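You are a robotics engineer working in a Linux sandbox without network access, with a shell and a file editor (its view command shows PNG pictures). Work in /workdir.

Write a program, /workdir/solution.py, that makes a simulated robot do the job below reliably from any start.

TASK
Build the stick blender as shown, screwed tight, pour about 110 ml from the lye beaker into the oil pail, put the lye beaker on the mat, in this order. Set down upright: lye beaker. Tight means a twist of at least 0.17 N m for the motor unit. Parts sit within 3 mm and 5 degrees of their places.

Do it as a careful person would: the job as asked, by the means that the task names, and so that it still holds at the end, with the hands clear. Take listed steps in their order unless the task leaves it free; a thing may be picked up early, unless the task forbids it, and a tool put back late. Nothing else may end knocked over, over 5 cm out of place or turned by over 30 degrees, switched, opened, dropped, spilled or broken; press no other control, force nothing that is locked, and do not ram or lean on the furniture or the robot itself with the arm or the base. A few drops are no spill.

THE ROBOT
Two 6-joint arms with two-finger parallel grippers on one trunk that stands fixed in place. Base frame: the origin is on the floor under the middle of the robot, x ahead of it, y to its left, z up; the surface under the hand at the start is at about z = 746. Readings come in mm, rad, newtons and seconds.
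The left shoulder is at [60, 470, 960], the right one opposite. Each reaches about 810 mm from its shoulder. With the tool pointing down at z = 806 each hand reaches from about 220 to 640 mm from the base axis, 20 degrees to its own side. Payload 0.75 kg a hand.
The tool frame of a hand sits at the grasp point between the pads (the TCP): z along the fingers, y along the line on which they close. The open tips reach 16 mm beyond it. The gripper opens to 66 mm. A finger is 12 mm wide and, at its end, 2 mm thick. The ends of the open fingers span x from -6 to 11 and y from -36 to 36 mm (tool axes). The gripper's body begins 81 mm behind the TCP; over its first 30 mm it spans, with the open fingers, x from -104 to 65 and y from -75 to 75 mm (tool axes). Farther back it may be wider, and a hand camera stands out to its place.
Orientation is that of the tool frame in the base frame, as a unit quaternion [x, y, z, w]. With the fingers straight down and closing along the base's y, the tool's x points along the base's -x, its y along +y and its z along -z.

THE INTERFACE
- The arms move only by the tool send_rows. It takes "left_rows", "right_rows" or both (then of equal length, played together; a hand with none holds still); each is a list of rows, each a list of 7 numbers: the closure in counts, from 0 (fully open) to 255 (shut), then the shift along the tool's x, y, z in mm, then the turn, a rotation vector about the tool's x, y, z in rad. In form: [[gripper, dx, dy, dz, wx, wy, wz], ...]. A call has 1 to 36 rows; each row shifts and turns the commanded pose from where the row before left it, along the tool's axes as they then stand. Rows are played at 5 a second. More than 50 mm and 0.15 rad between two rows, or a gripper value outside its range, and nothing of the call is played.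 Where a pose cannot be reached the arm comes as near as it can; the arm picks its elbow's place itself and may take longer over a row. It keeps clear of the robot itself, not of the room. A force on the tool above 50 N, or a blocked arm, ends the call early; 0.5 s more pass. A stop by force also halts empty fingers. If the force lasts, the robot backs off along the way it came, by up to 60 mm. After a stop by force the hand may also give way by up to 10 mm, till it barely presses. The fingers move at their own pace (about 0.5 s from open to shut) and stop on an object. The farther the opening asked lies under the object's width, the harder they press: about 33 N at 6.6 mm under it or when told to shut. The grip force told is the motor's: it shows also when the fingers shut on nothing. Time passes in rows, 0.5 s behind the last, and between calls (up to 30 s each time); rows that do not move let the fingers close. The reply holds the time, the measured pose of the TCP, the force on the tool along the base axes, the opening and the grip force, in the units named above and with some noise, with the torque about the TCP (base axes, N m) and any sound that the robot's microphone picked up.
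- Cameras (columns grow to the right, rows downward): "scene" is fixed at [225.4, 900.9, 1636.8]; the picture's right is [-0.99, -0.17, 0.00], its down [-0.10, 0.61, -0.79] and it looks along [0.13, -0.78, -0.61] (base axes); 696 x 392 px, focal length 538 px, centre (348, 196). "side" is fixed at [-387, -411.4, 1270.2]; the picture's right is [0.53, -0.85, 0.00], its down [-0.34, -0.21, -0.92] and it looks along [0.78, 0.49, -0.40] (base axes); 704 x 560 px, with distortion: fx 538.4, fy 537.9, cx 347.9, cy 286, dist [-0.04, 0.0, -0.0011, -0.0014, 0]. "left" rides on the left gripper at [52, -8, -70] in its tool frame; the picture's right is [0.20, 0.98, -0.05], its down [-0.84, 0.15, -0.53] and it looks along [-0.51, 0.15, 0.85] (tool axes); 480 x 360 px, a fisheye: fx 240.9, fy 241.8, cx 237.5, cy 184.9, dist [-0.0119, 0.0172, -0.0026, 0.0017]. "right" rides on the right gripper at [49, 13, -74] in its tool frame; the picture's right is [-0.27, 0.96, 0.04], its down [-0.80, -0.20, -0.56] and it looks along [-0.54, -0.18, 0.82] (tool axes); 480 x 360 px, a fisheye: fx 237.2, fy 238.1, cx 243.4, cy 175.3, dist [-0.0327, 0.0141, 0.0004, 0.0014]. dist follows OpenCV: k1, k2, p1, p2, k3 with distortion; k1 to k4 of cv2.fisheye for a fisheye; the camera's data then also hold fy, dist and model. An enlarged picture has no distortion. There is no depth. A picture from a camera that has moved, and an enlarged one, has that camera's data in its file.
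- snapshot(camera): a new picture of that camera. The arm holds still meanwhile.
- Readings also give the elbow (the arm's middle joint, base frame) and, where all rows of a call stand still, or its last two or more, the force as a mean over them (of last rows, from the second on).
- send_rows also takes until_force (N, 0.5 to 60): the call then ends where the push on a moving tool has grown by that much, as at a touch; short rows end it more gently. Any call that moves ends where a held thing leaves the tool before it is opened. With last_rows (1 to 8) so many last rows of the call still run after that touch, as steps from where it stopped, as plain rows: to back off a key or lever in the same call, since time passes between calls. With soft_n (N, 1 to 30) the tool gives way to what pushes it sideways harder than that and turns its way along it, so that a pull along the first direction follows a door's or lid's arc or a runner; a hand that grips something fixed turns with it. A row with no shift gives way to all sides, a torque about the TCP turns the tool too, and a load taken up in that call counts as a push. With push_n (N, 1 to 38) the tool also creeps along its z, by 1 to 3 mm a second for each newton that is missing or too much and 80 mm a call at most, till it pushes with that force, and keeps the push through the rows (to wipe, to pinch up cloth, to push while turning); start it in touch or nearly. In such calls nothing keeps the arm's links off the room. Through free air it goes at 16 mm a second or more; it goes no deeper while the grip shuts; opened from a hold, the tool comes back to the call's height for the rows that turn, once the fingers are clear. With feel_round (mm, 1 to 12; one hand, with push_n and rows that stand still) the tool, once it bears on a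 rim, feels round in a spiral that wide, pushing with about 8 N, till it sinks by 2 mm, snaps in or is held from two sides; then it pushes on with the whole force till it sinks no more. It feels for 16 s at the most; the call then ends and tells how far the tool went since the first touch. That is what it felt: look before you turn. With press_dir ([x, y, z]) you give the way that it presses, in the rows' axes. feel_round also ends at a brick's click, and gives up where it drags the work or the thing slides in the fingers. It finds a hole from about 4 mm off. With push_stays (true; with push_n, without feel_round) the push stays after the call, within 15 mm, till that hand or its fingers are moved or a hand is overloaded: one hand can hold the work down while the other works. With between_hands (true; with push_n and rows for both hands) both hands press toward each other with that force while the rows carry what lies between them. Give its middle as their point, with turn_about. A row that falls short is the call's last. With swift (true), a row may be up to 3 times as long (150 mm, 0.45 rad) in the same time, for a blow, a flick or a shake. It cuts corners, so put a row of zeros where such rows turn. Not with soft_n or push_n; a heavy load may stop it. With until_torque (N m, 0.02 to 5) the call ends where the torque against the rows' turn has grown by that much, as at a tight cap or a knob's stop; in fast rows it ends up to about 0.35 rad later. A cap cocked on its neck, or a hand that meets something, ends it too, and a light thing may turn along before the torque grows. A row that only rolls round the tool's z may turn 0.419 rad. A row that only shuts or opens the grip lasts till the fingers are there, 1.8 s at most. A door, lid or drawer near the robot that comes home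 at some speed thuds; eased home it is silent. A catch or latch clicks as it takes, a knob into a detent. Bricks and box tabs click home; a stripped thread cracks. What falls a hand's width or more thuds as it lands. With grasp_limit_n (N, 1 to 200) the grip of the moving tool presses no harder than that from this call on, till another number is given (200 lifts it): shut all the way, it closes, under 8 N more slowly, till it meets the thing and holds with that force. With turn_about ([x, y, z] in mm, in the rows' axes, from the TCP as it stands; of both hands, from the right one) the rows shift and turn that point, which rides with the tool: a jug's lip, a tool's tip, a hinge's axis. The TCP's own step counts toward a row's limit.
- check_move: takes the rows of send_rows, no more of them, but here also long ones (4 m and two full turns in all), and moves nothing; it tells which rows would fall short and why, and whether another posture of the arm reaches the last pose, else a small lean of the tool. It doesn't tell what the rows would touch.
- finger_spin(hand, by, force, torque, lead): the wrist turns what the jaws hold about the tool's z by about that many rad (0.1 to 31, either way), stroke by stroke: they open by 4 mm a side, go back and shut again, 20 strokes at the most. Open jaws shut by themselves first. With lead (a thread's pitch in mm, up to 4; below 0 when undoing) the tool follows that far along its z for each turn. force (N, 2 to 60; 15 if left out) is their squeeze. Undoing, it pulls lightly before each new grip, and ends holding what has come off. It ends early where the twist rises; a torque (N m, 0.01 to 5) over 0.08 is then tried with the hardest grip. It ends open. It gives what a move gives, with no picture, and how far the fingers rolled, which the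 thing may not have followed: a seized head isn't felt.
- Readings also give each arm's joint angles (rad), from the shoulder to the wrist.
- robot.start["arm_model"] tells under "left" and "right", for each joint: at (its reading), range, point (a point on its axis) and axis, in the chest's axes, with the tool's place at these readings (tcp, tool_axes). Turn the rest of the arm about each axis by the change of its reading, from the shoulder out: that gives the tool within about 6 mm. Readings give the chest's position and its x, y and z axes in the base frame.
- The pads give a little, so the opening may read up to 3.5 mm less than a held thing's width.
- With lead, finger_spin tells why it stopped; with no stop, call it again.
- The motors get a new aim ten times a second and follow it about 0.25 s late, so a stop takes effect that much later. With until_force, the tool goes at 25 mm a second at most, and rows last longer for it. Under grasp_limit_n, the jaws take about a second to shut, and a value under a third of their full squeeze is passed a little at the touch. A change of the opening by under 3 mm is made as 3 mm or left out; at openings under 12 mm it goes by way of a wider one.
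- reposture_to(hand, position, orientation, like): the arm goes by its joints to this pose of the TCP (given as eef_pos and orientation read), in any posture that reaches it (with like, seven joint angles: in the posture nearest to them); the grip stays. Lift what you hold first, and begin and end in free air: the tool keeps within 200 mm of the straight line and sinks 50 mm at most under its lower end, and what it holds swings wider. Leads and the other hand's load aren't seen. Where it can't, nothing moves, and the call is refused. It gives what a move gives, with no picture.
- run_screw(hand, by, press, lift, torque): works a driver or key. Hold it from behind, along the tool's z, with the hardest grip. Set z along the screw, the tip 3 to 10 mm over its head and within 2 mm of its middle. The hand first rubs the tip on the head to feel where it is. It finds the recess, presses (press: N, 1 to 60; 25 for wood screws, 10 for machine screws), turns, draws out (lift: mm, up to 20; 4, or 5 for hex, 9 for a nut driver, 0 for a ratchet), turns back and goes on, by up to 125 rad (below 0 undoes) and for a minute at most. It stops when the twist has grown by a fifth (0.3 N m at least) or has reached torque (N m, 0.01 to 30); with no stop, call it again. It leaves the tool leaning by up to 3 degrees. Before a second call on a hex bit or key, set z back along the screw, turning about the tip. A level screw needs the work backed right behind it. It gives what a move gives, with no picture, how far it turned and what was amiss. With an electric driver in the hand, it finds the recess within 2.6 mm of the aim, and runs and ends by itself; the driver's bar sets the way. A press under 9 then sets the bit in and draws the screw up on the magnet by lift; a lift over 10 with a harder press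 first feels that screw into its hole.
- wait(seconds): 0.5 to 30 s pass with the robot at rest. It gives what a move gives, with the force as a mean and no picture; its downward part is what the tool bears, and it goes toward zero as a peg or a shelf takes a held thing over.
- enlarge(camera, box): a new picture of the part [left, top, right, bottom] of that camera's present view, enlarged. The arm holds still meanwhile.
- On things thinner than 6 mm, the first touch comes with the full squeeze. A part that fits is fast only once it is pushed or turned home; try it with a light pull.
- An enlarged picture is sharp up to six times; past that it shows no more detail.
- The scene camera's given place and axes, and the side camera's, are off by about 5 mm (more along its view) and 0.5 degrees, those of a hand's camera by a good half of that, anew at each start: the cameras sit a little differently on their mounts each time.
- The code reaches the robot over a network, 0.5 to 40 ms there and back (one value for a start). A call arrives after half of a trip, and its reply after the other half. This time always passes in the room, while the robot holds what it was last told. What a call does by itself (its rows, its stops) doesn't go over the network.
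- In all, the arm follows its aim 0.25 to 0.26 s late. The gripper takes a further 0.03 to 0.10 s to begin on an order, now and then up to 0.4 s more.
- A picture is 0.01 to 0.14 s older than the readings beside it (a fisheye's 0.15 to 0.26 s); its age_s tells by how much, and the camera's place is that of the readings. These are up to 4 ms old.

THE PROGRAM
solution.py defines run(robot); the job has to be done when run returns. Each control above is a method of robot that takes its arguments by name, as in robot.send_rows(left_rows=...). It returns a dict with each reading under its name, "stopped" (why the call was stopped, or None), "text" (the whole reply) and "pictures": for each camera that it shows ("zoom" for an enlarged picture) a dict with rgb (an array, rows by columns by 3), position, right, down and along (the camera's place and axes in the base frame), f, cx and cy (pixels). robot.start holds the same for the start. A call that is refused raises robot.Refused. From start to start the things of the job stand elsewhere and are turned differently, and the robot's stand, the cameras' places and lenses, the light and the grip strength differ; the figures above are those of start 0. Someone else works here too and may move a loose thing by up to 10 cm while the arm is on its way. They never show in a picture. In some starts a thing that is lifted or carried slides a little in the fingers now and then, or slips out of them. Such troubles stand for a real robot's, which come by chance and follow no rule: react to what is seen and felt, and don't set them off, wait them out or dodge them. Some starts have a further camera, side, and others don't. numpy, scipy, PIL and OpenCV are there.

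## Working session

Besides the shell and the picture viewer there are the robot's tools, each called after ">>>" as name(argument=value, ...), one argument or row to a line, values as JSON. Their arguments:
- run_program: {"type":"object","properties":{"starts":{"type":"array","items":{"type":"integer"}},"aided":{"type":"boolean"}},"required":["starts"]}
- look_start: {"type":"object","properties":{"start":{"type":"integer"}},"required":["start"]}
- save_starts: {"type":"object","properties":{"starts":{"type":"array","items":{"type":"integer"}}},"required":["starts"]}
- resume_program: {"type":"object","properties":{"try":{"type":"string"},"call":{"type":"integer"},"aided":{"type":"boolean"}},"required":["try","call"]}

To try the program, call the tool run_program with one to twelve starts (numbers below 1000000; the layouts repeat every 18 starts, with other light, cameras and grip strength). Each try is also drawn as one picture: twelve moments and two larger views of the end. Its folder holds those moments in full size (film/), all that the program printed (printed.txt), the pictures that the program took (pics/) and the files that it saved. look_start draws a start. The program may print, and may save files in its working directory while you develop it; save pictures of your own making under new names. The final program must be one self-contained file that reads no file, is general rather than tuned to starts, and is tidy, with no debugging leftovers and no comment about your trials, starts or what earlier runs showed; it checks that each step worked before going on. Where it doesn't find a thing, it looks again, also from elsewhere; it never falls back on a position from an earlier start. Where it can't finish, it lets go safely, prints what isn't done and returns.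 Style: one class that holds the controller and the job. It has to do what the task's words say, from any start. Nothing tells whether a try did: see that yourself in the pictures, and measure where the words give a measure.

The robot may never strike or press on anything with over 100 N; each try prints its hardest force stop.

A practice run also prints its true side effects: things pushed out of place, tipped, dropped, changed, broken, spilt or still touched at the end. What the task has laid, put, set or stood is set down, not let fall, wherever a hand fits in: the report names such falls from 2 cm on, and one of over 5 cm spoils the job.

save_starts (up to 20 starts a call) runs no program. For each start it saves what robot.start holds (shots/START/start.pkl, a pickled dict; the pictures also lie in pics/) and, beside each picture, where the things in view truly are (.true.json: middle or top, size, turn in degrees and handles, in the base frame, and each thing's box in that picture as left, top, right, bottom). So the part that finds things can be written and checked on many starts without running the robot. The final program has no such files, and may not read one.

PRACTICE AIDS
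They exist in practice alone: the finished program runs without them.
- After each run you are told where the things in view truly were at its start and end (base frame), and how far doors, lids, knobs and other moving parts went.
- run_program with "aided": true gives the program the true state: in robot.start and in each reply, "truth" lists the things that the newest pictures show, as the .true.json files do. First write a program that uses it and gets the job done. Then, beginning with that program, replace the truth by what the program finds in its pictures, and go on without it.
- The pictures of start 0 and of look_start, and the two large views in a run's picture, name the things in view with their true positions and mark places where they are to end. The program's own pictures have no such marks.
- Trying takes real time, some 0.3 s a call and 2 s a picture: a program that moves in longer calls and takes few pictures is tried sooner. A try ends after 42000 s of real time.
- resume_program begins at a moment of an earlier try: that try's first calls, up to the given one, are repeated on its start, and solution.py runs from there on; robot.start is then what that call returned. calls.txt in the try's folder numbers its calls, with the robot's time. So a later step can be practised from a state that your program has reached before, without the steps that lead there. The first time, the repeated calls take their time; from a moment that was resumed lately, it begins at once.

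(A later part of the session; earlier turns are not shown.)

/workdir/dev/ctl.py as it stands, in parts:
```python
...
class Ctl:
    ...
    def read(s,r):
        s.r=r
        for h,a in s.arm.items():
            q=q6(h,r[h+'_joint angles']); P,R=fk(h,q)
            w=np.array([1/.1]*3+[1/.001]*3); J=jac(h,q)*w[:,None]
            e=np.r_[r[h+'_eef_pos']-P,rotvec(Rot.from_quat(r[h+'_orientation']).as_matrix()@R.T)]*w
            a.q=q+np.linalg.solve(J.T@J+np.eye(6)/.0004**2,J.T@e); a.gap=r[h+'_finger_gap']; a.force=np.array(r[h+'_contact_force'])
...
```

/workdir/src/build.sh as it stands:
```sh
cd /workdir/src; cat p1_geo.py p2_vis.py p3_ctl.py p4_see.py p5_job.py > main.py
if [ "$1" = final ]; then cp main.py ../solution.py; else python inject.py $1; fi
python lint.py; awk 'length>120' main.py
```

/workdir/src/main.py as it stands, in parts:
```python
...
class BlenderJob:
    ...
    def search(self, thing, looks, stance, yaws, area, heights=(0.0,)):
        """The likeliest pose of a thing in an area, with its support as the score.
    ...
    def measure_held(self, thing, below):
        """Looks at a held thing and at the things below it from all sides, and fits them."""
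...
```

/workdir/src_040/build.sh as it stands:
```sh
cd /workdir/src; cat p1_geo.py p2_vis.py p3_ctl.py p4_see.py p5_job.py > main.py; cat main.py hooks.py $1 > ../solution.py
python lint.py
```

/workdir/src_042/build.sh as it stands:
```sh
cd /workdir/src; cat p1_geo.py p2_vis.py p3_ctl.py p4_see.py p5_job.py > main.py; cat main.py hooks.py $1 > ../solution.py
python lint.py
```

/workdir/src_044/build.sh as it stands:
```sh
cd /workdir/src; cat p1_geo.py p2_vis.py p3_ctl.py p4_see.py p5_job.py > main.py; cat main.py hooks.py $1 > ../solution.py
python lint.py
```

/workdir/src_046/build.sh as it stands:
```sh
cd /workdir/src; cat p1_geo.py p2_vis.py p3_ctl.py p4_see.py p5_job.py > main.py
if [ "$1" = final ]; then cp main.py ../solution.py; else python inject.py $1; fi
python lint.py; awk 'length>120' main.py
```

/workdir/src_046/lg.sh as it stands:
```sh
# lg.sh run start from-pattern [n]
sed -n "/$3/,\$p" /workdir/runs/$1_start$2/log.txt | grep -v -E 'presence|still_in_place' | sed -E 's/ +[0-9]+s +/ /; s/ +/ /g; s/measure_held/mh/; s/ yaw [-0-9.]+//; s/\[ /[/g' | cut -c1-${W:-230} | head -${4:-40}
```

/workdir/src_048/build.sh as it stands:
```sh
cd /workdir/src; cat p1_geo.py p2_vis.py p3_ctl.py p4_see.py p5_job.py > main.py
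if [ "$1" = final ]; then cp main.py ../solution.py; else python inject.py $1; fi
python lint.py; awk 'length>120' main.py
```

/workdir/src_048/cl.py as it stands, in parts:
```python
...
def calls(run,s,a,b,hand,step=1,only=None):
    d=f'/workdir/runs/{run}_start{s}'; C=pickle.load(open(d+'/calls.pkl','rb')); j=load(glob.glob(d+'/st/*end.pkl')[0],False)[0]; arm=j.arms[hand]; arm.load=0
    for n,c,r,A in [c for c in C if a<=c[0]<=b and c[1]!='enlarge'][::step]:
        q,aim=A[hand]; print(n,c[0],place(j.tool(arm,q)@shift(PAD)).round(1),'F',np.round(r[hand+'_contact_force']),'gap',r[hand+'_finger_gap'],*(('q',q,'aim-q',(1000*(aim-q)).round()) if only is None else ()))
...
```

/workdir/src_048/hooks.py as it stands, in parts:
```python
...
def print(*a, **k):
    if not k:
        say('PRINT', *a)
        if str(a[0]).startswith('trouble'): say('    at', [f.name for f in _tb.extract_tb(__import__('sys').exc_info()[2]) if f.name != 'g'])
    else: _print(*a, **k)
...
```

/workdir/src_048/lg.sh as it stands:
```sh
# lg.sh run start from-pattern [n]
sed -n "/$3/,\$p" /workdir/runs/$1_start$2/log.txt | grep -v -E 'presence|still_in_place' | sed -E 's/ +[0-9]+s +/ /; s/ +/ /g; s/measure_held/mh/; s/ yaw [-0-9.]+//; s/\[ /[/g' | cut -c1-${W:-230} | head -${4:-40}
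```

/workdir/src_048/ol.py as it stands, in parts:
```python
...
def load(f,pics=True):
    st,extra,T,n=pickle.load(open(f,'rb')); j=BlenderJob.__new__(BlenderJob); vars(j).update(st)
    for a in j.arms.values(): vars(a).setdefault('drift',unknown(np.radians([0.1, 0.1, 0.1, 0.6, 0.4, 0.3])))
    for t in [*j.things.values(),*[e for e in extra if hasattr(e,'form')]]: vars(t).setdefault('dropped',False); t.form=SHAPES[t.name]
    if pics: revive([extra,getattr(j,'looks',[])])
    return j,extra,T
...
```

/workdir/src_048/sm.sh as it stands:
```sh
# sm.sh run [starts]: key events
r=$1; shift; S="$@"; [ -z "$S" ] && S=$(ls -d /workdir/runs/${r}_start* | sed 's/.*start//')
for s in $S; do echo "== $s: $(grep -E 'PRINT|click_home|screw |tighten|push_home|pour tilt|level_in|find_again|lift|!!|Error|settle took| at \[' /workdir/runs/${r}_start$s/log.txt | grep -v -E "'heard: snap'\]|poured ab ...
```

View /workdir/dev/m.png

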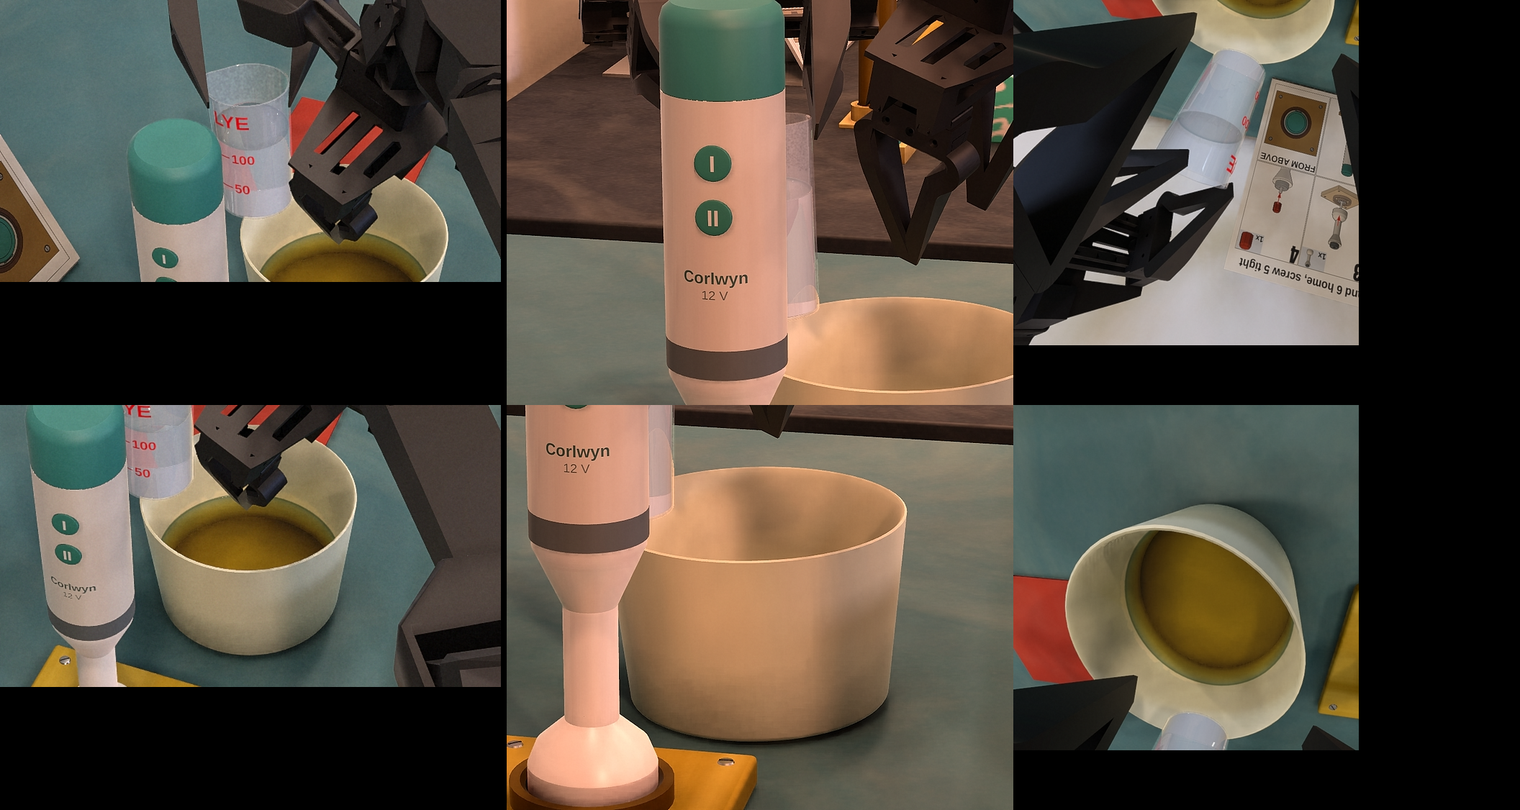

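```bash
cd /workdir
python - <<'E'
import glob,re,collections,pickle,numpy as np
G=dict(rod=115,shaft=68,coupling=13.5,motor=69,battery=31,beaker=57,body=185)
n=collections.Counter()
for f in sorted(glob.glob('/workdir/runs/0[34]*/log.txt')):
    t=open(f).read(); m=re.search(r'survey scale ([\d.]+)',t)
    if not m: continue
    s=float(m.group(1)); out=[]; last={}
    for m in re.finditer(r'^(\d+) .*measure_held.*?pad \[([^\]]+)\] (\w+)',t,re.M):
        p=np.array(m.group(2).split(),float); name=m.group(3); d=p[2]-G[name]*(1 if name=='beaker' else s)
        if name not in last: n[name]+=1
        if abs(d-last.get(name,0))>4 and name!='body': out.append('%s@%s %.0f (x %.0f)'%(name,m.group(1),d,p[0]))
        last[name]=d
    out+=['LEFT@'+x for x in re.findall(r'^(\d+) .*!!.*held thing left',t,re.M)]
    if out: print(f.split('/')[3],'; '.join(out))
print(n)
E
```

```text
032_start24 battery@772 7 (x 2); LEFT@726
032_start33 LEFT@639
032_start36 beaker@626 -8 (x -0)
034_start33 rod@120 5 (x -1); shaft@188 18 (x 2)
034_start47 battery@684 5 (x 4)
034_start48 motor@362 5 (x 2)
034_start50 battery@494 7 (x 2)
037_start38 beaker@669 -7 (x -2)
037_start53 rod@128 4 (x 0)
037_start56 motor@427 5 (x 2); beaker@795 -8 (x -0)
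037_start59 LEFT@655
040_start67 rod@119 -4 (x 1)
041_start69 rod@170 -53 (x 0)
041_start71 battery@586 -12 (x -2)
041_start72 rod@167 -48 (x 0)
042_start77 LEFT@303
042_start85 shaft@177 5 (x 1)
044_start100 rod@128 19 (x 0)
044_start122 shaft@185 6 (x 7); battery@815 5 (x 2)
047_start110 beaker@120 -6 (x 1)
Counter({'rod': 71, 'shaft': 71, 'coupling': 67, 'motor': 67, 'battery': 62, 'beaker': 54, 'body': 8})
```

```bash
cd /workdir/src && sh build.sh && echo built
```

```text
built
```

>>> run_program(
  starts=[9013,9014],
  aided=true,
)

```text
start 9013: the program ran to its end; ended at 963 s after 762 calls; force stops 0; side effects: none; picture: runs/050_start9013/film.png
truly, at the start (base frame, mm): beater rod middle [546.0, 289.0, 807.0], turned 113.0 degrees; blender shaft middle [454.0, 259.0, 804.0], turned -55.0 degrees; drive coupling middle [347.0, 21.0, 746.0], turned -26.0 degrees; motor unit middle [565.0, -9.0, 763.0], turned -103.0 degrees; battery pack middle [276.0, 49.0, 760.0], turned 70.0 degrees; lye beaker middle [286.0, -332.0, 784.0], turned -173.0 degrees; oil pail middle [380.0, -131.0, 784.0], turned -8.0 degrees; mat top [427.0, -317.0, 740.0], turned -95.0 degrees
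truly, at the end (base frame, mm): beater rod middle [436.0, 33.0, 830.0], turned 127.0 degrees; blender shaft middle [436.0, 34.0, 819.0], turned -127.0 degrees; drive coupling middle [436.0, 33.0, 901.0], turned -4.0 degrees; motor unit middle [436.0, 34.0, 935.0], turned 85.0 degrees; battery pack middle [436.0, 34.0, 1009.0], turned -170.0 degrees; lye beaker middle [430.0, -313.0, 787.0], turned 177.0 degrees; oil pail middle [380.0, -131.0, 784.0], turned -8.0 degrees; mat top [427.0, -317.0, 740.0], turned -95.0 degrees

start 9014: the program ran to its end; ended at 995 s after 797 calls; force stops 0; side effects: none; picture: runs/050_start9014/film.png
truly, at the start (base frame, mm): beater rod middle [270.0, 454.0, 816.0], turned 175.0 degrees; blender shaft middle [406.0, 525.0, 813.0], turned 83.0 degrees; drive coupling middle [331.0, 481.0, 757.0], turned -30.0 degrees; motor unit middle [297.0, 326.0, 773.0], turned -55.0 degrees; battery pack middle [411.0, 415.0, 770.0], turned 110.0 degrees; lye beaker middle [352.0, -39.0, 795.0], turned -94.0 degrees; oil pail middle [554.0, 76.0, 795.0], turned 6.0 degrees; mat top [567.0, -91.0, 750.0], turned -75.0 degrees
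truly, at the end (base frame, mm): beater rod middle [459.0, 242.0, 839.0], turned 34.0 degrees; blender shaft middle [459.0, 242.0, 828.0], turned 76.0 degrees; drive coupling middle [459.0, 242.0, 909.0], turned -20.0 degrees; motor unit middle [459.0, 242.0, 942.0], turned -153.0 degrees; battery pack middle [459.0, 242.0, 1015.0], turned 90.0 degrees; lye beaker middle [566.0, -91.0, 798.0], turned -115.0 degrees; oil pail middle [554.0, 76.0, 795.0], turned 6.0 degrees; mat top [567.0, -91.0, 750.0], turned -75.0 degrees
```

```bash
cd /workdir && cp src_048/main.py solution.py; sh src/lg.sh 050 9013 'pour_lye' 40; grep -h 'measure_held\|!!' runs/050_start9013/log.txt | sed -E 's/ +/ /g' | cut -c1-90 | head -30; sh src/sm.sh 050 9014; python - <<'E'
import glob,re,pickle,numpy as np
for d in ['050_start9013','050_start9014','032_start36','037_start38','037_start56','047_start110','032_start24','032_start33','037_start59','042_start77']:
    t=open(f'/workdir/runs/{d}/log.txt').read(); C=pickle.load(open(f'/workdir/runs/{d}/calls.pkl','rb'))
    m=re.search(r'^(\d+) .*close_on True',t,re.M)
    if not m: print(d,'none'); continue
    n=int(m.group(1)); c=[x for x in C if x[0]>=n and x[1]!='enlarge']; h=min(('left','right'),key=lambda h:abs(c[0][2][h+'_finger_gap']-53))
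    print(d,n,' '.join('%.1f'%x[2][h+'_finger_gap'] for x in c[:30]), 'F %.0f'%c[1][2][h+'_gripper_force'])
E
```

```text
675 pour_lye =========== 072_pour_lye.pkl
675 choose_grasp beaker margin 6.0 right cost 1.48 pitch 0.45 q [-0.29 0.35 2.42 -2.18 -1.34 0.33]
695 close_on True gap 54.6 
696 plan_pour 1.26 [3.14 -1.22 25. ] 
708 mh n=4 pad [1.6 -0.2 55.7] beaker [447.6 -130.3 195.3] tilt 1.2 | true-est [-0.1 -1.1 -1.3] tilt 2 081 
713 level_in pail 34.9 peak 0.54 082
721 level_in pail 41.3 peak 0.52 083
721 pour tilt 85.1 (85.0) poured 117.9 fill 118.7 pics 211 true tilt 85 [{'n': 721}, {'n': 721}]
723 PRINT the pail has taken about 118 ml of the beaker's 119 ml
723 put_beaker_on_mat =========== 084_put_beaker_on_mat.pkl
727 carry_over beaker [425. -316. 3.] 085
738 mh n=4 pad [3.5 -0.7 55.3] beaker [423.8 -318.8 163.7] tilt 0.6 | true-est [-1.4 3.5 -0.7] tilt 1 088 
748 lower -0.5 
756 free_hands =========== 092_free_hands.pkl
762 PRINT all done
762 end cpu 105
119 258s measure_held n=4 pad [ 0.2 0.1 107.7] rod [432.8 33.6 134.7] tilt 0.7 | true-est 
125 264s measure_held n=4 pad [ -0.1 0.2 107.6] rod [434.9 34.6 112.1] tilt 0.3 | true-est
137 279s measure_held n=4 pad [ 2.1 0.8 107.7] rod [434.8 34.9 92.9] tilt 1.1 | true-est [
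184 355s measure_held n=4 pad [-1.4 0.4 71.7] shaft [434.5 32.3 261.2] tilt 1.0 | true-est
190 362s measure_held n=4 pad [-1.4 0.4 71.6] shaft [435.3 32.3 246.4] tilt 0.3 | true-est
221 422s measure_held n=4 pad [-1.8 0.5 74.7] shaft [434.4 33.2 82.7] tilt 0.3 | true-est 
262 492s measure_held n=4 pad [ 2. 0.4 13. ] coupling [433.6 36.7 205.7] tilt 0.3 | true-e
268 499s measure_held n=4 pad [ 1.7 0.3 13.1] coupling [433.6 31.9 187.7] tilt 0.1 | true-
281 521s measure_held n=4 pad [ 2. 0.1 13.2] coupling [435.7 31.7 170.7] tilt 1.3 | true-e
290 542s !! send_rows None ['heard: snap']
347 652s measure_held n=4 pad [-1.6 -0.7 68.7] motor [435.9 36.9 265.1] tilt 0.6 | true-es
353 659s measure_held n=4 pad [-1.4 -0.7 69.1] motor [434.2 35.4 247.1] tilt 0.1 | true-es
370 688s measure_held n=4 pad [-1.1 -0.9 68.9] motor [434.8 36.3 203.1] tilt 0.4 | true-es
637 1182s measure_held n=4 pad [ 0.6 0.2 30. ] battery [435.6 38.5 317.7] tilt 0.7 | true-
643 1189s measure_held n=4 pad [ 0.5 0.3 30.2] battery [434.6 35.7 295.7] tilt 0.1 | true-
657 1209s measure_held n=4 pad [ 0.7 0.5 30.9] battery [434. 34.1 273.6] tilt 1.4 | true-e
661 1218s !! send_rows None ['heard: snap']
708 1316s measure_held n=4 pad [ 1.6 -0.2 55.7] beaker [ 447.6 -130.3 195.3] tilt 1.2 | tr
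738 2456s measure_held n=4 pad [ 3.5 -0.7 55.3] beaker [ 423.8 -318.8 163.7] tilt 0.6 | tr
== 9014: 90 beaker 62.3 peak 0.29 020;297 click True 22 at [-0.2 0.9 -0.7] ;457 the motor takes a twist of about 0.24 N m;458 screw True left motor 9 068;469 plan_tightening left [453. 244. 15.] 3 inf ;469 plan_tightening right [453. 244. 15.] 3 inf ;490 plan_tightening left [400 140 70] 5 0.35 ;591 the motor takes a twist of about 0.39 N m;592 screw True left body 5 078;702 click True 27 at [1.2 -0.6 -0.1] ;759 pour tilt 84.5 (84.2) poured 118.0 fill 120.2;761 the pail has taken about 118 ml of the beaker's 120 ml;797 all done;
050_start9013 695 54.6 54.6 54.6 54.6 54.6 54.6 54.6 54.6 54.6 54.6 54.0 54.0 54.0 54.0 54.0 54.0 54.0 54.0 54.0 54.0 54.0 54.0 54.0 54.0 54.0 54.0 54.0 54.0 54.0 54.0 F 20
050_start9014 734 53.5 53.5 53.5 53.5 53.5 53.5 53.5 53.5 53.5 53.1 53.1 53.1 53.1 53.1 53.1 53.1 53.1 53.1 53.1 53.1 53.1 53.1 53.1 53.1 53.1 53.1 53.1 53.1 53.1 53.1 F 20
032_start36 581 53.3 53.3 53.3 53.3 53.3 53.3 53.3 53.3 53.0 53.0 52.8 52.8 52.8 52.3 52.3 52.3 52.3 52.3 52.3 52.3 52.3 52.3 52.3 52.3 52.3 52.3 52.3 52.3 52.3 52.3 F 20
037_start38 656 54.3 54.3 54.3 54.3 54.3 54.3 54.3 54.3 54.3 54.0 54.0 54.0 54.0 54.0 54.0 54.0 54.0 54.0 54.0 54.0 54.0 54.0 54.0 54.0 54.0 54.0 54.0 54.0 54.0 54.0 F 19
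037_start56 782 54.0 54.0 53.3 53.3 53.3 53.3 53.3 53.3 53.3 52.9 52.9 52.9 52.9 52.9 52.9 52.9 52.9 52.9 52.9 52.9 52.9 52.9 52.9 52.9 52.9 52.9 52.9 52.9 52.9 52.9 F 19
047_start110 108 54.5 54.5 54.5 54.5 54.5 54.5 54.5 54.5 54.2 53.9 53.9 53.9 53.9 53.9 53.9 53.9 53.9 53.9 53.9 53.9 53.9 53.9 53.9 53.9 53.9 53.9 53.9 53.9 60.9 66.1 F 20
032_start24 843 54.6 54.6 54.6 54.6 54.6 54.6 54.6 54.6 54.6 54.6 54.2 54.2 54.0 54.0 54.0 54.0 54.0 54.0 54.0 54.0 54.0 54.0 54.0 54.0 54.0 54.0 54.0 54.0 54.0 54.0 F 20
032_start33 none
037_start59 769 53.7 53.7 53.7 53.7 53.7 53.7 53.7 53.7 53.7 53.4 53.4 53.0 52.7 52.7 52.7 52.7 52.7 52.7 52.7 52.7 52.7 52.7 52.7 52.7 52.7 52.7 52.7 52.7 52.7 52.7 F 20
042_start77 550 54.0 54.0 54.0 54.0 54.0 54.0 54.0 54.0 54.0 52.9 52.9 52.9 52.9 52.9 52.9 52.9 52.9 52.9 52.9 52.9 52.9 52.9 52.9 52.9 52.9 52.9 52.9 52.9 52.9 52.9 F 20
```

```bash
cd /workdir && cat > src/probe.py <<'E'
import numpy as np
def run(robot):
    s = robot.start
    print(s.get('stopped'), [l for l in s.get('text', '').split('\n') if not l.startswith(('left', 'chest', 'right_j', 'right_el'))])
    r = robot.snapshot(camera='scene')
    print([t for t in r['truth'] if 'beaker' in t['name']])
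E
cp src/probe.py solution.py
```

```text
(no output)
```

>>> resume_program(
  try="049_start9013",
  call=734,
  aided=true,
)

```text
start 9013: the program ran to its end; ended at 891 s after 1 calls; force stops 0; side effects: lye beaker is still touched; picture: runs/051_start9013/film.png
truly, at the start (base frame, mm): beater rod middle [546.0, 289.0, 807.0], turned 113.0 degrees; blender shaft middle [454.0, 259.0, 804.0], turned -55.0 degrees; drive coupling middle [347.0, 21.0, 746.0], turned -26.0 degrees; motor unit middle [565.0, -9.0, 763.0], turned -103.0 degrees; battery pack middle [276.0, 49.0, 760.0], turned 70.0 degrees; lye beaker middle [286.0, -332.0, 784.0], turned -173.0 degrees; oil pail middle [380.0, -131.0, 784.0], turned -8.0 degrees; mat top [427.0, -317.0, 740.0], turned -95.0 degrees
truly, at the end (base frame, mm): beater rod middle [435.0, 34.0, 830.0], turned 125.0 degrees; blender shaft middle [435.0, 34.0, 819.0], turned -33.0 degrees; drive coupling middle [435.0, 34.0, 901.0], turned -15.0 degrees; motor unit middle [435.0, 34.0, 935.0], turned 180.0 degrees; battery pack middle [435.0, 34.0, 1009.0], turned -170.0 degrees; lye beaker middle [284.0, -332.0, 899.0], turned -173.0 degrees; oil pail middle [380.0, -131.0, 784.0], turned -8.0 degrees; mat top [427.0, -317.0, 740.0], turned -95.0 degrees
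None ['t: 890.7', 'right_eef_pos: [271.5, -334.3, 917.8]', 'right_orientation: [0.654, -0.526, -0.423, -0.341]', 'right_contact_force: [0.7, 1.7, -11.1]', 'right_ft_torque: [-0.17, -0.19, -0.18]', 'right_finger_gap: 54.6', 'right_gripper_force: 19.4', "right joints allow a turn about the tool's z of: [2.443, -3.491]"]
[{'name': 'lye beaker', 'centre': [284.0, -332.0, 899.0], 'size': [57.0, 56.0, 95.0], 'yaw': -173.0, 'tilt': 0, 'foot_top_z': [851.0, 947.0]}]
```

>>> resume_program(
  try="049_start9013",
  call=735,
  aided=true,
)

```text
start 9013: the program ran to its end; ended at 896 s after 1 calls; force stops 0; side effects: lye beaker is still touched; picture: runs/052_start9013/film.png
truly, at the start (base frame, mm): beater rod middle [546.0, 289.0, 807.0], turned 113.0 degrees; blender shaft middle [454.0, 259.0, 804.0], turned -55.0 degrees; drive coupling middle [347.0, 21.0, 746.0], turned -26.0 degrees; motor unit middle [565.0, -9.0, 763.0], turned -103.0 degrees; battery pack middle [276.0, 49.0, 760.0], turned 70.0 degrees; lye beaker middle [286.0, -332.0, 784.0], turned -173.0 degrees; oil pail middle [380.0, -131.0, 784.0], turned -8.0 degrees; mat top [427.0, -317.0, 740.0], turned -95.0 degrees
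truly, at the end (base frame, mm): blender shaft middle [435.0, 34.0, 819.0], turned -33.0 degrees; motor unit middle [435.0, 34.0, 935.0], turned 180.0 degrees; battery pack middle [435.0, 34.0, 1009.0], turned -170.0 degrees; lye beaker middle [449.0, -140.0, 890.0], turned 171.0 degrees; oil pail middle [380.0, -131.0, 784.0], turned -8.0 degrees; mat top [427.0, -317.0, 740.0], turned -95.0 degrees; leaflet middle [728.0, 34.0, 861.0], turned -103.0 degrees
None ['t: 895.9', 'right_eef_pos: [435.0, -136.5, 944.2]', 'right_orientation: [0.705, -0.469, -0.435, -0.306]', 'right_contact_force: [-12.7, -4.4, -0.6]', 'right_ft_torque: [0.01, -0.19, -0.22]', 'right_finger_gap: 52.5', 'right_gripper_force: 19.5', "right joints allow a turn about the tool's z of: [1.92, -4.014]"]
[{'name': 'lye beaker', 'centre': [449.0, -140.0, 890.0], 'size': [57.0, 56.0, 95.0], 'yaw': 171.0, 'tilt': 7, 'foot_top_z': [838.0, 942.0]}]
```

```bash
cd /workdir && cp src_048/main.py solution.py; sed -n 974,1167p src/main.py
```

```text
    def hidden(self, points, eye, posture, besides=None):
        """Which of the points the robot or a thing hides from the eye."""
        hidden = np.zeros(len(points), bool)
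        for hand, arm in posture.items():
            hidden |= behind_balls(points, eye, self.balls(self.arms[hand], arm.q, arm.gap), BODY.radius)
        rise = (PLATFORM[1, Z] - self.table.value - points[:, Z]) / (eye[Z] - points[:, Z])
        hidden |= (rise > 0) & (rise < 1) & (points[:, X] + rise * (eye[X] - points[:, X]) < PLATFORM[1, X])
        for thing in self.things.values():
            if thing is besides or thing.name == "beaker":
                continue
            inside = apply(inv(self.shape_frame(thing)), np.vstack([points, eye]))
            middle, rays = UP * thing.form.height / 2 - inside[-1], unit(inside[:-1] - inside[-1])
            reach = np.hypot(thing.form.radius + 3, thing.form.height / 2)
            near = np.flatnonzero(middle @ middle - (rays @ middle) ** 2 < reach ** 2)
            if len(near):
                hidden[near] |= hides(thing.form, inside[near], inside[-1], swell=2)
        return hidden

    def sight(self, look, thing):
        """The edge points of a thing that a picture should show, or None."""
        camera, frame = self.look_pose(look), self.shape_frame(thing)
        seen = inv(camera) @ frame
        middle = apply(seen, UP[None] * thing.form.height / 2)[0]
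        if middle[Z] < 5 or not near_frame(look, middle, 1.5 * thing.form.extent):
            return None
        points, directions = outline(thing.form, place(inv(seen)), np.sqrt(thing.form.extent) / 2)
        shown = in_frame(look, project(look, apply(seen, points)))
        shown[shown] = ~self.hidden(apply(frame, points[shown]), place(camera), look.posture, besides=thing)
        return Record(look=look, points=points[shown], directions=directions[shown]) if shown.sum() > 5 else None

    def fit(self, looks, things, reaches, shared=(), slack=SLACK):
        """Adjusts the things' poses, and the shared unknowns, till their outlines lie on the pictures' edges.

        Each round looks for edges within one of the reaches (mm). Gives each thing's share of edges found.
        """
        sights = [(i, k, sight) for i, look in enumerate(looks) for k, thing in enumerate(things)
                  for sight in [self.sight(look, thing)] if sight]
        unknowns = [*shared, *(thing.nudge for thing in things)]
        slots = [(numbers, i) for numbers in unknowns for i in np.flatnonzero(numbers.spread)]
        spread = np.array([numbers.spread[i] for numbers, i in slots])
        count = len(slots)

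        def state():
            cameras = inv(np.array([self.look_pose(look) for look in looks]))
            return cameras[:, None] @ np.array([self.shape_frame(thing) for thing in things])

        seen, rates, found = state(), [], np.zeros((len(things), 2))
        for (numbers, i), change in zip(slots, spread * 1e-4):
            numbers.value[i] += change
            motion = (state() @ inv(seen) - IDENTITY) / change
            rates.append(motion[..., [X, Y, Z, Z, X, Y], [3, 3, 3, Y, Z, X]])  # as a shift and a turn
            numbers.value[i] -= change
        rates = np.stack(rates, -1)
        for reach in reaches:
            slacks = np.array([look.slack for look in looks])
            trust = 1 / (1 + ((slacks / slack) ** 2).sum(1, keepdims=True) / 20)
            prior = np.append(spread ** -2, trust / slack ** 2)
            normal = np.diag(prior)
            pull = -prior * np.append([numbers.value[i] - numbers.expected[i] for numbers, i in slots], slacks)
            found[:] = 0
            for i, k, sight in sights:
                jacobian, offsets, weights, agreement = edge_equations(sight, seen[i, k], reach)
                chain = np.hstack([rates[i, k], np.eye(6)])
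                columns = np.append(np.arange(count), count + 6 * i + np.arange(6))
                normal[np.ix_(columns, columns)] += chain.T @ (jacobian.T * weights @ jacobian) @ chain
                pull[columns] += (weights * offsets) @ jacobian @ chain
                found[k] += agreement.sum(), len(agreement)
            change = np.linalg.solve(normal, pull)
            for (numbers, i), amount in zip(slots, change):
                numbers.value[i] += amount
            for look, amount in zip(looks, change[count:].reshape(-1, 6)):
                look.slack = look.slack + amount
            seen = state()
        return found[:, 0] / (found[:, 1] + 10)

    def open_cells(self, look, thing):
        """A coarse map of the parts of a picture where neither the robot nor a known thing would hide a thing."""
        camera = self.look_pose(look)
        rows, columns = (np.arange(CELL / 2, extent + CELL, CELL) for extent in look.size[::-1])
        pixels = np.column_stack(grid(rows, columns)[::-1])
        rays = unit(np.column_stack([(pixels - look.centre) / look.focal, np.ones(len(pixels))])) @ camera[:3, :3].T
        if thing.holder or thing.seated:
            depths = norm(self.middle(thing) - place(camera))
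        else:
            depths = camera[Z, 3] / np.maximum(-rays[:, Z:], 0.05)
        hidden = self.hidden(place(camera) + rays * depths, place(camera), look.posture, thing)
        return cv2.dilate(hidden.reshape(len(rows), -1).astype(np.uint8), None) == 0

    def views(self, looks, thing):
        return [(look, inv(self.look_pose(look)), self.open_cells(look, thing)) for look in looks]

    def support(self, thing, views, pose, offsets, blur, unseen=0.0):
        """How well the pictures' edges bear out a thing at a pose, for each of a list of shifts of that pose.

        Where little of the thing would show, the result tends to the value of unseen.
        """
        frame, doubt = self.shape_frame(thing, pose), 0.2 + 0.03 * len(views)
        total, weight = np.zeros((2, len(offsets)))
        for look, into, cells in views:
            seen = into @ frame
            middle = apply(seen, UP[None] * thing.form.height / 2)[0]
            if middle[Z] < 30 or not near_frame(look, middle, thing.form.extent + abs(offsets).max()):
                continue
            points, directions = outline(thing.form, place(inv(seen)), thing.form.extent / 7 + 3)
            points = apply(seen, points)
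            normals = edge_normals(look, points, directions @ seen[:3, :3].T)
            pixels = project(look, points + (offsets @ into[:3, :3].T)[:, None])
            framed = in_frame(look, pixels)
            cell = (pixels * framed[..., None] / CELL).astype(int)
            shown = framed & cells[cell[..., 1], cell[..., 0]]
            total += (edge_support(look, pixels, normals, blur * look.focal / middle[Z]) * shown).mean(1)
            weight += shown.mean(1)
            doubt = doubt + 0.2 * (framed ^ shown).mean(1)
        return (total + unseen * doubt) / (weight + doubt)

    def search(self, thing, looks, stance, yaws, area, heights=(0.0,)):
        """The likeliest pose of a thing in an area, with its support as the score.

        The stance is its pose at the origin, and yaws is the range of turns about the vertical that look different.
        """
        views, extent = self.views(looks, thing), thing.form.extent
        stride = 4 + extent / 9

        def best_near(spot, yaw, tile, views):
            pose = shift(spot) @ turn(Z, yaw) @ stance
            scores = self.support(thing, views, pose, tile, stride / 2)
            offset = tile[scores.argmax()]
            return Record(score=scores.max(), spot=spot + offset, yaw=yaw, pose=shift(offset) @ pose)

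        tile = lattice((np.arange(12) - 5.5) * stride, heights)
        tiles = [np.mean(ends) + 12 * stride * (np.arange(count) - (count - 1) / 2)
                 for ends, count in zip(area.T, np.ceil(np.ptp(area, axis=0) / (12 * stride)))]
        some_views = [views[i] for i in self.random.permutation(len(views))[:28]]
        finds = [best_near([x, y, 0], yaw, tile, some_views)
                 for yaw, x, y in zip(*grid(np.arange(yaws[0], yaws[1] + 1e-3, 2 * stride / extent), *tiles))]
        for keep in (8, 4):
            stride /= 2.5
            ticks = np.arange(-4, 5) * stride
            tile = lattice(ticks, ticks[2:-2] * 1.5 if len(heights) > 1 else 0)
            turns = ticks[3:-3] * 1.7 / extent if yaws[1] > yaws[0] else [0]
            finds = [ranked(best_near(find.spot, find.yaw + more, tile, views) for more in turns)[0]
                     for find in ranked(finds)[:keep]]
        return ranked(finds)[0]

    def new_thing(self, name):
        scale = self.kit_scale if name in KIT else unknown([0.05 if name == "leaflet" else 0], 1.0)
        return Record(name=name, form=SHAPES[name], scale=scale, clarity=0.3 if name == "beaker" else 0.4,
                      false_alarms=0, ground=0.0, holder=None, seated=False, fast=False, dropped=False, lost=False)

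    @staticmethod
    def put(thing, pose, spread, holder=None):
        """Notes where a thing is, and how freely a fit may shift and turn it along its own axes."""
        thing.pose, thing.nudge, thing.holder = pose, unknown(spread), holder

    def put_on_table(self, thing, pose):
        upright = STANDING if thing.form.slab is None else SQUARE
        self.put(thing, pose, LEANING if thing.name == "leaflet" else upright if abs(pose[Z, Z]) > 0.5 else LYING)

    def find(self, thing, looks, area):
        """Searches an area of the table for a thing and, if it is there, notes its pose."""
        if thing.name == "leaflet":
            stance, yaws = LEAFLET_STANCE, (-0.5, 0.5)
        else:
            stance, yaws = shift(UP * thing.ground), (0, 0 if thing.form.slab is None else np.pi / 2)
        best = self.search(thing, looks, stance, yaws, area)
        if thing.name == "motor" or thing.name in KIT[1:] and (thing.dropped or best.score < 0.7 * thing.clarity):
            toppled = [self.search(thing, looks, lying_stance(thing.form, thing.scale.value), (0, 2 * np.pi), area)]
            if thing.name != "rod":
                toppled.append(self.search(thing, looks, end_for_end(thing.form, thing.scale.value), (0, 0), area))
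            if ranked(toppled)[0].score > best.score * (1.05 if thing.dropped else 1.5):
                best = ranked(toppled)[0]
        if best.score < 0.5 * thing.clarity:
            return False
        self.put_on_table(thing, self.dark_end_first(thing, looks, best.pose) if thing.name == "motor" else best.pose)
        self.things[thing.name], thing.lost = thing, False
        return True

    def dark_end_first(self, thing, looks, pose):
        """The pose of the motor, turned end for end if the dark band of its foot shows at the other end."""
        frame, contrast = self.shape_frame(thing, pose), 0.0
        for look in looks:
            camera = self.look_pose(look)
            facing = unit(place(inv(frame) @ camera) * [1, 1, 0]) * thing.form.radius
            points = apply(frame, facing + np.outer([7, thing.form.height - 7], UP))
            pixels = project(look, apply(inv(camera), points))
            if in_frame(look, pixels).all() and not self.hidden(points, place(camera), look.posture, thing).any():
                contrast += np.diff(colours_at(look, pixels)[:, 0])[0]
        return pose if contrast >= 0 else pose @ end_for_end(thing.form, thing.scale.value)

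    def presence(self, thing, looks, unseen=0.0):
        """The support for a thing where it is thought to be, give or take a little."""
        offsets = lattice(np.arange(-2, 3))
        return self.support(thing, self.views(looks, thing), self.pose(thing), offsets, 0.8, unseen).max()
```

```bash
cd /workdir && sed -n 1530,1556p src/main.py; sed -n 1587,1833p src/main.py
```

```text
    def stack(self):
        """The jig and the parts that are in it."""
        return [name for name in KIT if name in self.things and self.things[name].seated]

    def seat_of(self, part):
        """Where a part's foot goes: over what it goes onto, at its height in the jig."""
        handling = HANDLING[part.name]
        height = self.point_of(self.things["jig"], handling.seat)[Z]
        return np.append(self.top_of(self.things[handling.onto])[:2], height)

    def note_seated(self, part):
        self.put(part, shift(self.seat_of(part)), SEATED)
        part.seated = True

    def rate_seatings(self, arm, part, grasp):
        """Costs and joints of lowering a part into its seat and drawing back, for each spin about its axis."""
        handling = HANDLING[part.name]
        tools = shift(self.seat_of(part)) @ turn(Z, SPINS) @ grasp
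        above = (handling.entry - handling.seat) * part.scale.value + 2 * HOVER
        paths = [shift(UP * above * share) @ tools for share in (1, 0.5, 0)] + [self.drawn_back(tools, APPROACH, 0.3)]
        costs, q = self.rate_paths(arm, np.stack(paths, 1), load=handling.weight, gap=self.open_gap(part),
                                   touching=self.stack(), cargo=(part, inv(grasp)))
        if part.name == "motor":  # it is best set on where a long clockwise stroke begins
            strokes = stroke_lengths(costs, q[:, 2])
            costs = costs + 0.15 * (STROKE - strokes) + 3 * (strokes < SHORT_STROKE)
        return costs, q

    def upright_tool(self, part, foot):
        """The tool pose nearest to the present one in which a held part stands upright with its foot at a point."""
        pose = self.pose(part)
        return shift(foot) @ turn(Z, np.arctan2(-pose[X, Y], pose[Y, Y])) @ self.present_grasp(part)

    def set_on(self, arm, part):
        """Carries a held part over its seat, lines it up by sight and lowers it as far as it goes by itself.

        Gives the tool's pose with the part in its seat.
        """
        handling, scale = HANDLING[part.name], part.scale.value[0]
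        costs, q = self.rate_seatings(arm, part, self.present_grasp(part))
        if costs.min() == np.inf:
            raise RuntimeError(f"the {part.name} cannot be brought to its seat")
        self.travel(arm, q[costs.argmin(), 0])
        arm.sweep = [*q[costs.argmin(), ::-1], arm.q]
        seat, clear = self.seat_of(part), (handling.entry - handling.seat) * scale
        self.watch(self.other(arm), seat + lattice([-35, 35], [0, clear, clear + 40]), (0.15, 0.7))
        arm.sweep = []
        self.measure_held(part, self.stack())
        for attempt in range(6):
            self.line(arm, self.upright_tool(part, self.seat_of(part) + UP * (clear + HOVER)), stride=8)
            self.measure_held(part, self.stack())
            goal = self.upright_tool(part, self.seat_of(part) + (attempt > 1) * 1.2 * spoke(attempt * np.pi / 2))
            self.settle(arm, shift(UP * (clear + 5)) @ goal, place(inv(self.present_grasp(part))))
            self.heard = ""
            felt = self.lower(arm, goal)
            self.measure_held(part, self.stack())
            seen = self.point_of(part, 0) - self.seat_of(part)
            if "snap" in self.heard or norm(seen[:2]) < 3.5 and (felt + seen[Z]) / 2 < handling.rests * scale + 2:
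                return goal
        raise RuntimeError(f"the {part.name} does not go into its seat")

    def level_with(self, arm, tools, below=0.0):
        """Tool poses moved to the height at which the tool is, or a little below."""
        return shift(UP * (self.tool(arm)[Z, 3] - tools[..., Z, 3:] - below)) @ tools

    def bear_down(self, arm, tool, force):
        """Presses straight down with a force, keeping to the vertical through a tool pose."""
        self.line(arm, self.level_with(arm, tool, min(force, 1)), -UP * force)
        self.learn(arm, self.path_through(arm, self.level_with(arm, tool)))

    def click_home(self, arm, home):
        """Presses the tool toward a pose, harder and harder, till a click is heard; tells whether one was."""
        bias = arm.bias.copy()
        for force in PRESSES:
            if "snap" in self.heard or arm.force > FORCE_LIMIT or self.tool(arm)[Z, 3] < home[Z, 3] - 4:
                break
            self.bear_down(arm, home, force)
        self.bear_down(arm, home, force / 2)
        arm.bias = bias
        self.bear_down(arm, home, 0)
        return "snap" in self.heard

    def ways_to_stack(self, arm, tools, gap, rise):
        """For each of some tool poses at the stack, a hand's way there and its cost."""
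        paths = np.stack([self.drawn_back(tools, APPROACH * share, rise) for share in (1, 0.5, 0)], 1)
        costs, q = self.rate_paths(arm, paths, gap=gap, touching=[*self.stack()[1:], "body"])
        return [Record(cost=cost, arm=arm, gap=gap, rise=rise, postures=postures, tool=tool)
                for cost, postures, tool in zip(costs, q, tools)]

    def reach(self, way):
        if way.cost == np.inf:
            raise RuntimeError("no hand reaches the stack")
        self.set_gap(way.arm, way.gap)
        self.travel(way.arm, way.postures[0])
        self.settle(way.arm, self.drawn_back(way.tool, APPROACH - 12, way.rise), within=1.5)
        self.line(way.arm, way.tool, stride=8)
        self.settle(way.arm, way.tool)

    def push_home(self, part):
        """Clicks a part home with the tips of the shut fingers; tells whether it clicked."""
        tools = shift(self.top_of(part) + UP * HOVER) @ heading(*grid(SPINS, (1.3, 1.05, 0.8))) @ shift(-FINGERTIP)
        way = cheapest(way for arm in self.arms.values() for way in self.ways_to_stack(arm, tools, 0, 2))
        self.reach(way)
        home = shift(UP * (self.seat_of(part) - self.point_of(part, 0) - HOVER)) @ way.tool
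        self.heard = ""
        self.lower(way.arm, home)
        clicked = self.click_home(way.arm, home)
        self.line(way.arm, self.drawn_back(home, APPROACH, way.rise))
        self.set_gap(way.arm, OPENING)
        return clicked

    def screw(self, arm, part, stroke, press, twist, helper=None):
        """Presses a gripped part down and turns it clockwise, in strokes of so many steps, till it surely takes more
        than a twist; tells whether it came to that.

        The readings show the joints' friction, too, so they are compared with those of the first strokes. A helper
        holds the shaft from the third stroke on.
        """
        tool, axis = self.tool(arm), shift(self.middle(part))
        twists, rises, counts = [[] for _ in range(stroke)], [0.0] * STROKE, np.arange(1, STROKE + 1)

        def swing(first, last, force=None):
            spins = -SPINS[1] * np.linspace(first, last, 2 * abs(last - first) + 1)[1:]
            self.follow(arm, self.path_through(arm, axis @ turn(Z, spins) @ inv(axis) @ tool), force)

        for strokes, step in (divmod(done, stroke) for done in range(THREAD)):
            if strokes and not step:
                self.bear_down(arm, self.tool(arm), 0)
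                if arm.held:
                    self.set_gap(helper, HELPING_GAP)
                else:
                    self.set_gap(arm, OPENING)
                swing(stroke, 0)
                self.settle(arm, tool, within=0.7)
                if helper and strokes >= 2:
                    self.close_on(helper, self.new_thing("shaft"))
                if not self.close_on(arm, part):
                    raise RuntimeError("the motor is not between the fingers")
            swing(step, step + 1, -UP * press)
            rises.insert(0, arm.twist - np.median(twists[step][:2 if helper else 30 // stroke] or arm.twist))
            twists[step].append(arm.twist)
            reached = any(np.cumsum(rises[:STROKE]) / counts > twist + 4 * TWIST_NOISE / np.sqrt(counts))
            if reached:
                print(f"the motor takes a twist of about {rises[0]:.2f} N m")
                break
        self.bear_down(arm, self.tool(arm), 0)
        return reached

    def screw_on(self, arm, motor):
        """Runs the gripped motor down its thread, if the hand has room to turn; tells whether it had.

        Pressing keeps the shaft from turning along in the jig before the thread's end.
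        """
        self.park(self.other(arm))
        axis = shift(self.middle(motor))
        tools = axis @ turn(Z, SPINS) @ inv(axis) @ self.tool(arm)
        costs, q = self.rate_paths(arm, np.stack([tools, self.drawn_back(tools, APPROACH, 0.3)], 1),
                                   bends=np.sign(arm.q[4:5]), gap=OPENING, touching=self.stack())
        costs[0] = 0
        stroke = stroke_lengths(costs, q[:, 0])[0]
        if stroke >= SHORT_STROKE:
            self.screw(arm, motor, stroke, SCREW_PRESS, SNUG)
        return stroke >= SHORT_STROKE

    def plan_tightening(self, arm, grasps, foot, stroke):
        """The best ways for a hand, in one of the grasps, to turn the motor by a stroke, and for the other hand to
        hold the shaft, when that has its foot at a point."""
        helper, poses, plans = self.other(arm), shift(foot) @ turn(Z, SPINS), []
        arm.sweep = helper.sweep = [PARKED]
        tools = np.concatenate([poses @ self.grasp(self.kit_scale, *how) for how in HELPING_GRASPS])
        tools = np.array([way.tool for way in self.ways_to_stack(helper, tools, HELPING_GAP, 0) if way.cost < 3])
        for grasp in grasps if len(tools) else ():
            ways = self.ways_to_stack(arm, poses @ grasp, OPENING, 0.3)
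            q = np.array([way.postures[-1] for way in ways])
            for i in np.flatnonzero(stroke_lengths(np.array([way.cost for way in ways]), q) > stroke)[::2]:
                arm.sweep = [q[i], q[i - stroke]]
                holding = cheapest(self.ways_to_stack(helper, tools, HELPING_GAP, 0))
                plans.append(Record(cost=ways[i].cost + holding.cost, turning=ways[i], holding=holding))
        arm.sweep = helper.sweep = []
        return cheapest(plans)

    def tighten_in_jig(self, plan):
        motor, shaft, arm, helper = self.things["motor"], self.things["shaft"], plan.turning.arm, plan.holding.arm
        self.reach(plan.turning)
        self.reach(plan.holding)
        tight = self.close_on(arm, motor) and self.screw(arm, motor, SHORT_STROKE, SCREW_PRESS / 2, TIGHT, helper)
        self.let_go(arm, around=motor)
        self.let_go(helper, HELPING_GAP, rise=0, around=shaft)
        return tight

    def join_parts(self):
        """Notes the parts in the jig as one loose body."""
        if not self.things["motor"].fast:
            self.things["motor"].seated = False
            raise RuntimeError("the motor is not on its thread")
        body, pose = self.new_thing("body"), self.pose(self.things["shaft"])
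        self.put(body, pose, SEATED)
        body.ground, body.parts = pose[Z, 3], {name: self.things.pop(name) for name in self.stack()[1:]}
        self.things["body"] = body
        return body

    def tighten_aloft(self, body):
        """Lifts the body to where both hands reach it, tightens it there and puts it back into the jig."""
        arm = self.pick(body, partial(self.using_cost, body))
        helper, tight = self.other(arm), False
        spots = sorted(MEETING_SPOTS, key=lambda spot: norm(spot - self.seat_of(body)) + spot[Z])
        for stroke, spot in itertools.product((STROKE_ALOFT, SHORT_STROKE), spots):
            plan = self.plan_tightening(arm, [self.present_grasp(body)], spot, stroke)
            if plan.cost < 2.5:
                self.travel(arm, plan.turning.postures[-1])
                self.travel(helper, plan.holding.postures[0])
                self.measure_held(body, [])
                self.settle(arm, self.upright_tool(body, spot), within=1.0)
                self.reach(plan.holding)
                tight = self.screw(arm, body, stroke, 0, TIGHT, helper)
                self.let_go(helper, HELPING_GAP, rise=0)
                self.park(helper)
                break
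        self.set_on(arm, body)
        self.things.update(self.things.pop("body").parts)
        self.let_go(arm, around=self.things["motor"])
        return tight

    def tighten(self):
        """Tightens the motor while the other hand holds the shaft; tells whether it is tight."""
        if "body" in self.things:
            return self.tighten_aloft(self.things["body"])
        foot = self.top_of(self.things["shaft"]) - UP * SHAPES["shaft"].height * self.kit_scale.value
        grasps = [self.grasp(self.kit_scale, *how) for how in TURNING_GRASPS]
        plan = cheapest(self.plan_tightening(arm, grasps, foot, SHORT_STROKE) for arm in self.arms.values())
        return self.tighten_in_jig(plan) if plan.cost < np.inf else self.tighten_aloft(self.join_parts())

    def check_seat(self, part):
        """Looks whether a part is in the stack, and whether it is right down in its seat."""
        looks = self.glance(self.middle(part) - UP * 20, part.form.height + 90, self.arms.values())
        offsets = lattice(np.arange(-2, 3), np.arange(-1.0, 10.0))
        scores = self.support(part, self.views(looks, part), self.pose(part), offsets, 0.8, part.clarity / 2)
        if scores.max() < 0.4 * part.clarity:
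            part.seated = part.fast = False
            part.dropped = part.lost = True
            raise RuntimeError(f"the {part.name} is not in its seat")
        part.nudge.value[:3] += offsets[(scores - 0.004 * norm(offsets, axis=1)).argmax()]
        self.refine(looks, self.stack())
        if part.name not in LOOSE_PARTS and (self.point_of(part, 0) - self.seat_of(part))[Z] > 3:
            part.fast = False

    def insert(self, part):
        """Takes a part, puts it into its seat, and clicks or screws it home as far as that hand can."""
        for later in PARTS[PARTS.index(part.name):]:
            self.lay_ready(self.things[later])
        arm = self.pick(part, partial(self.using_cost, part))
        home = self.set_on(arm, part)
        part.fast = self.click_home(arm, home) if part.name in CLICKING_PARTS else part.name in LOOSE_PARTS
        self.note_seated(part)
        arm.held, arm.load = None, 0.0
        if part.name == "motor":
            part.fast = self.screw_on(arm, part)
        self.let_go(arm, self.open_gap(part), around=part)

    def mount(self, name):
        """Does what is left to do for a part to be fast in its seat."""
        part = (self.things["body"].parts if "body" in self.things else self.things)[name]
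        if not part.seated:
            self.insert(part)
        if name in self.things:
            self.check_seat(part)
            self.park_both()
        if name == "motor" or not part.fast:
            done = self.tighten() if name == "motor" else self.push_home(part)
            part.fast |= done
            self.check_seat(part)
            self.park_both()
            if not (done and part.fast):
                raise RuntimeError(f"the {name} is not fast")
```

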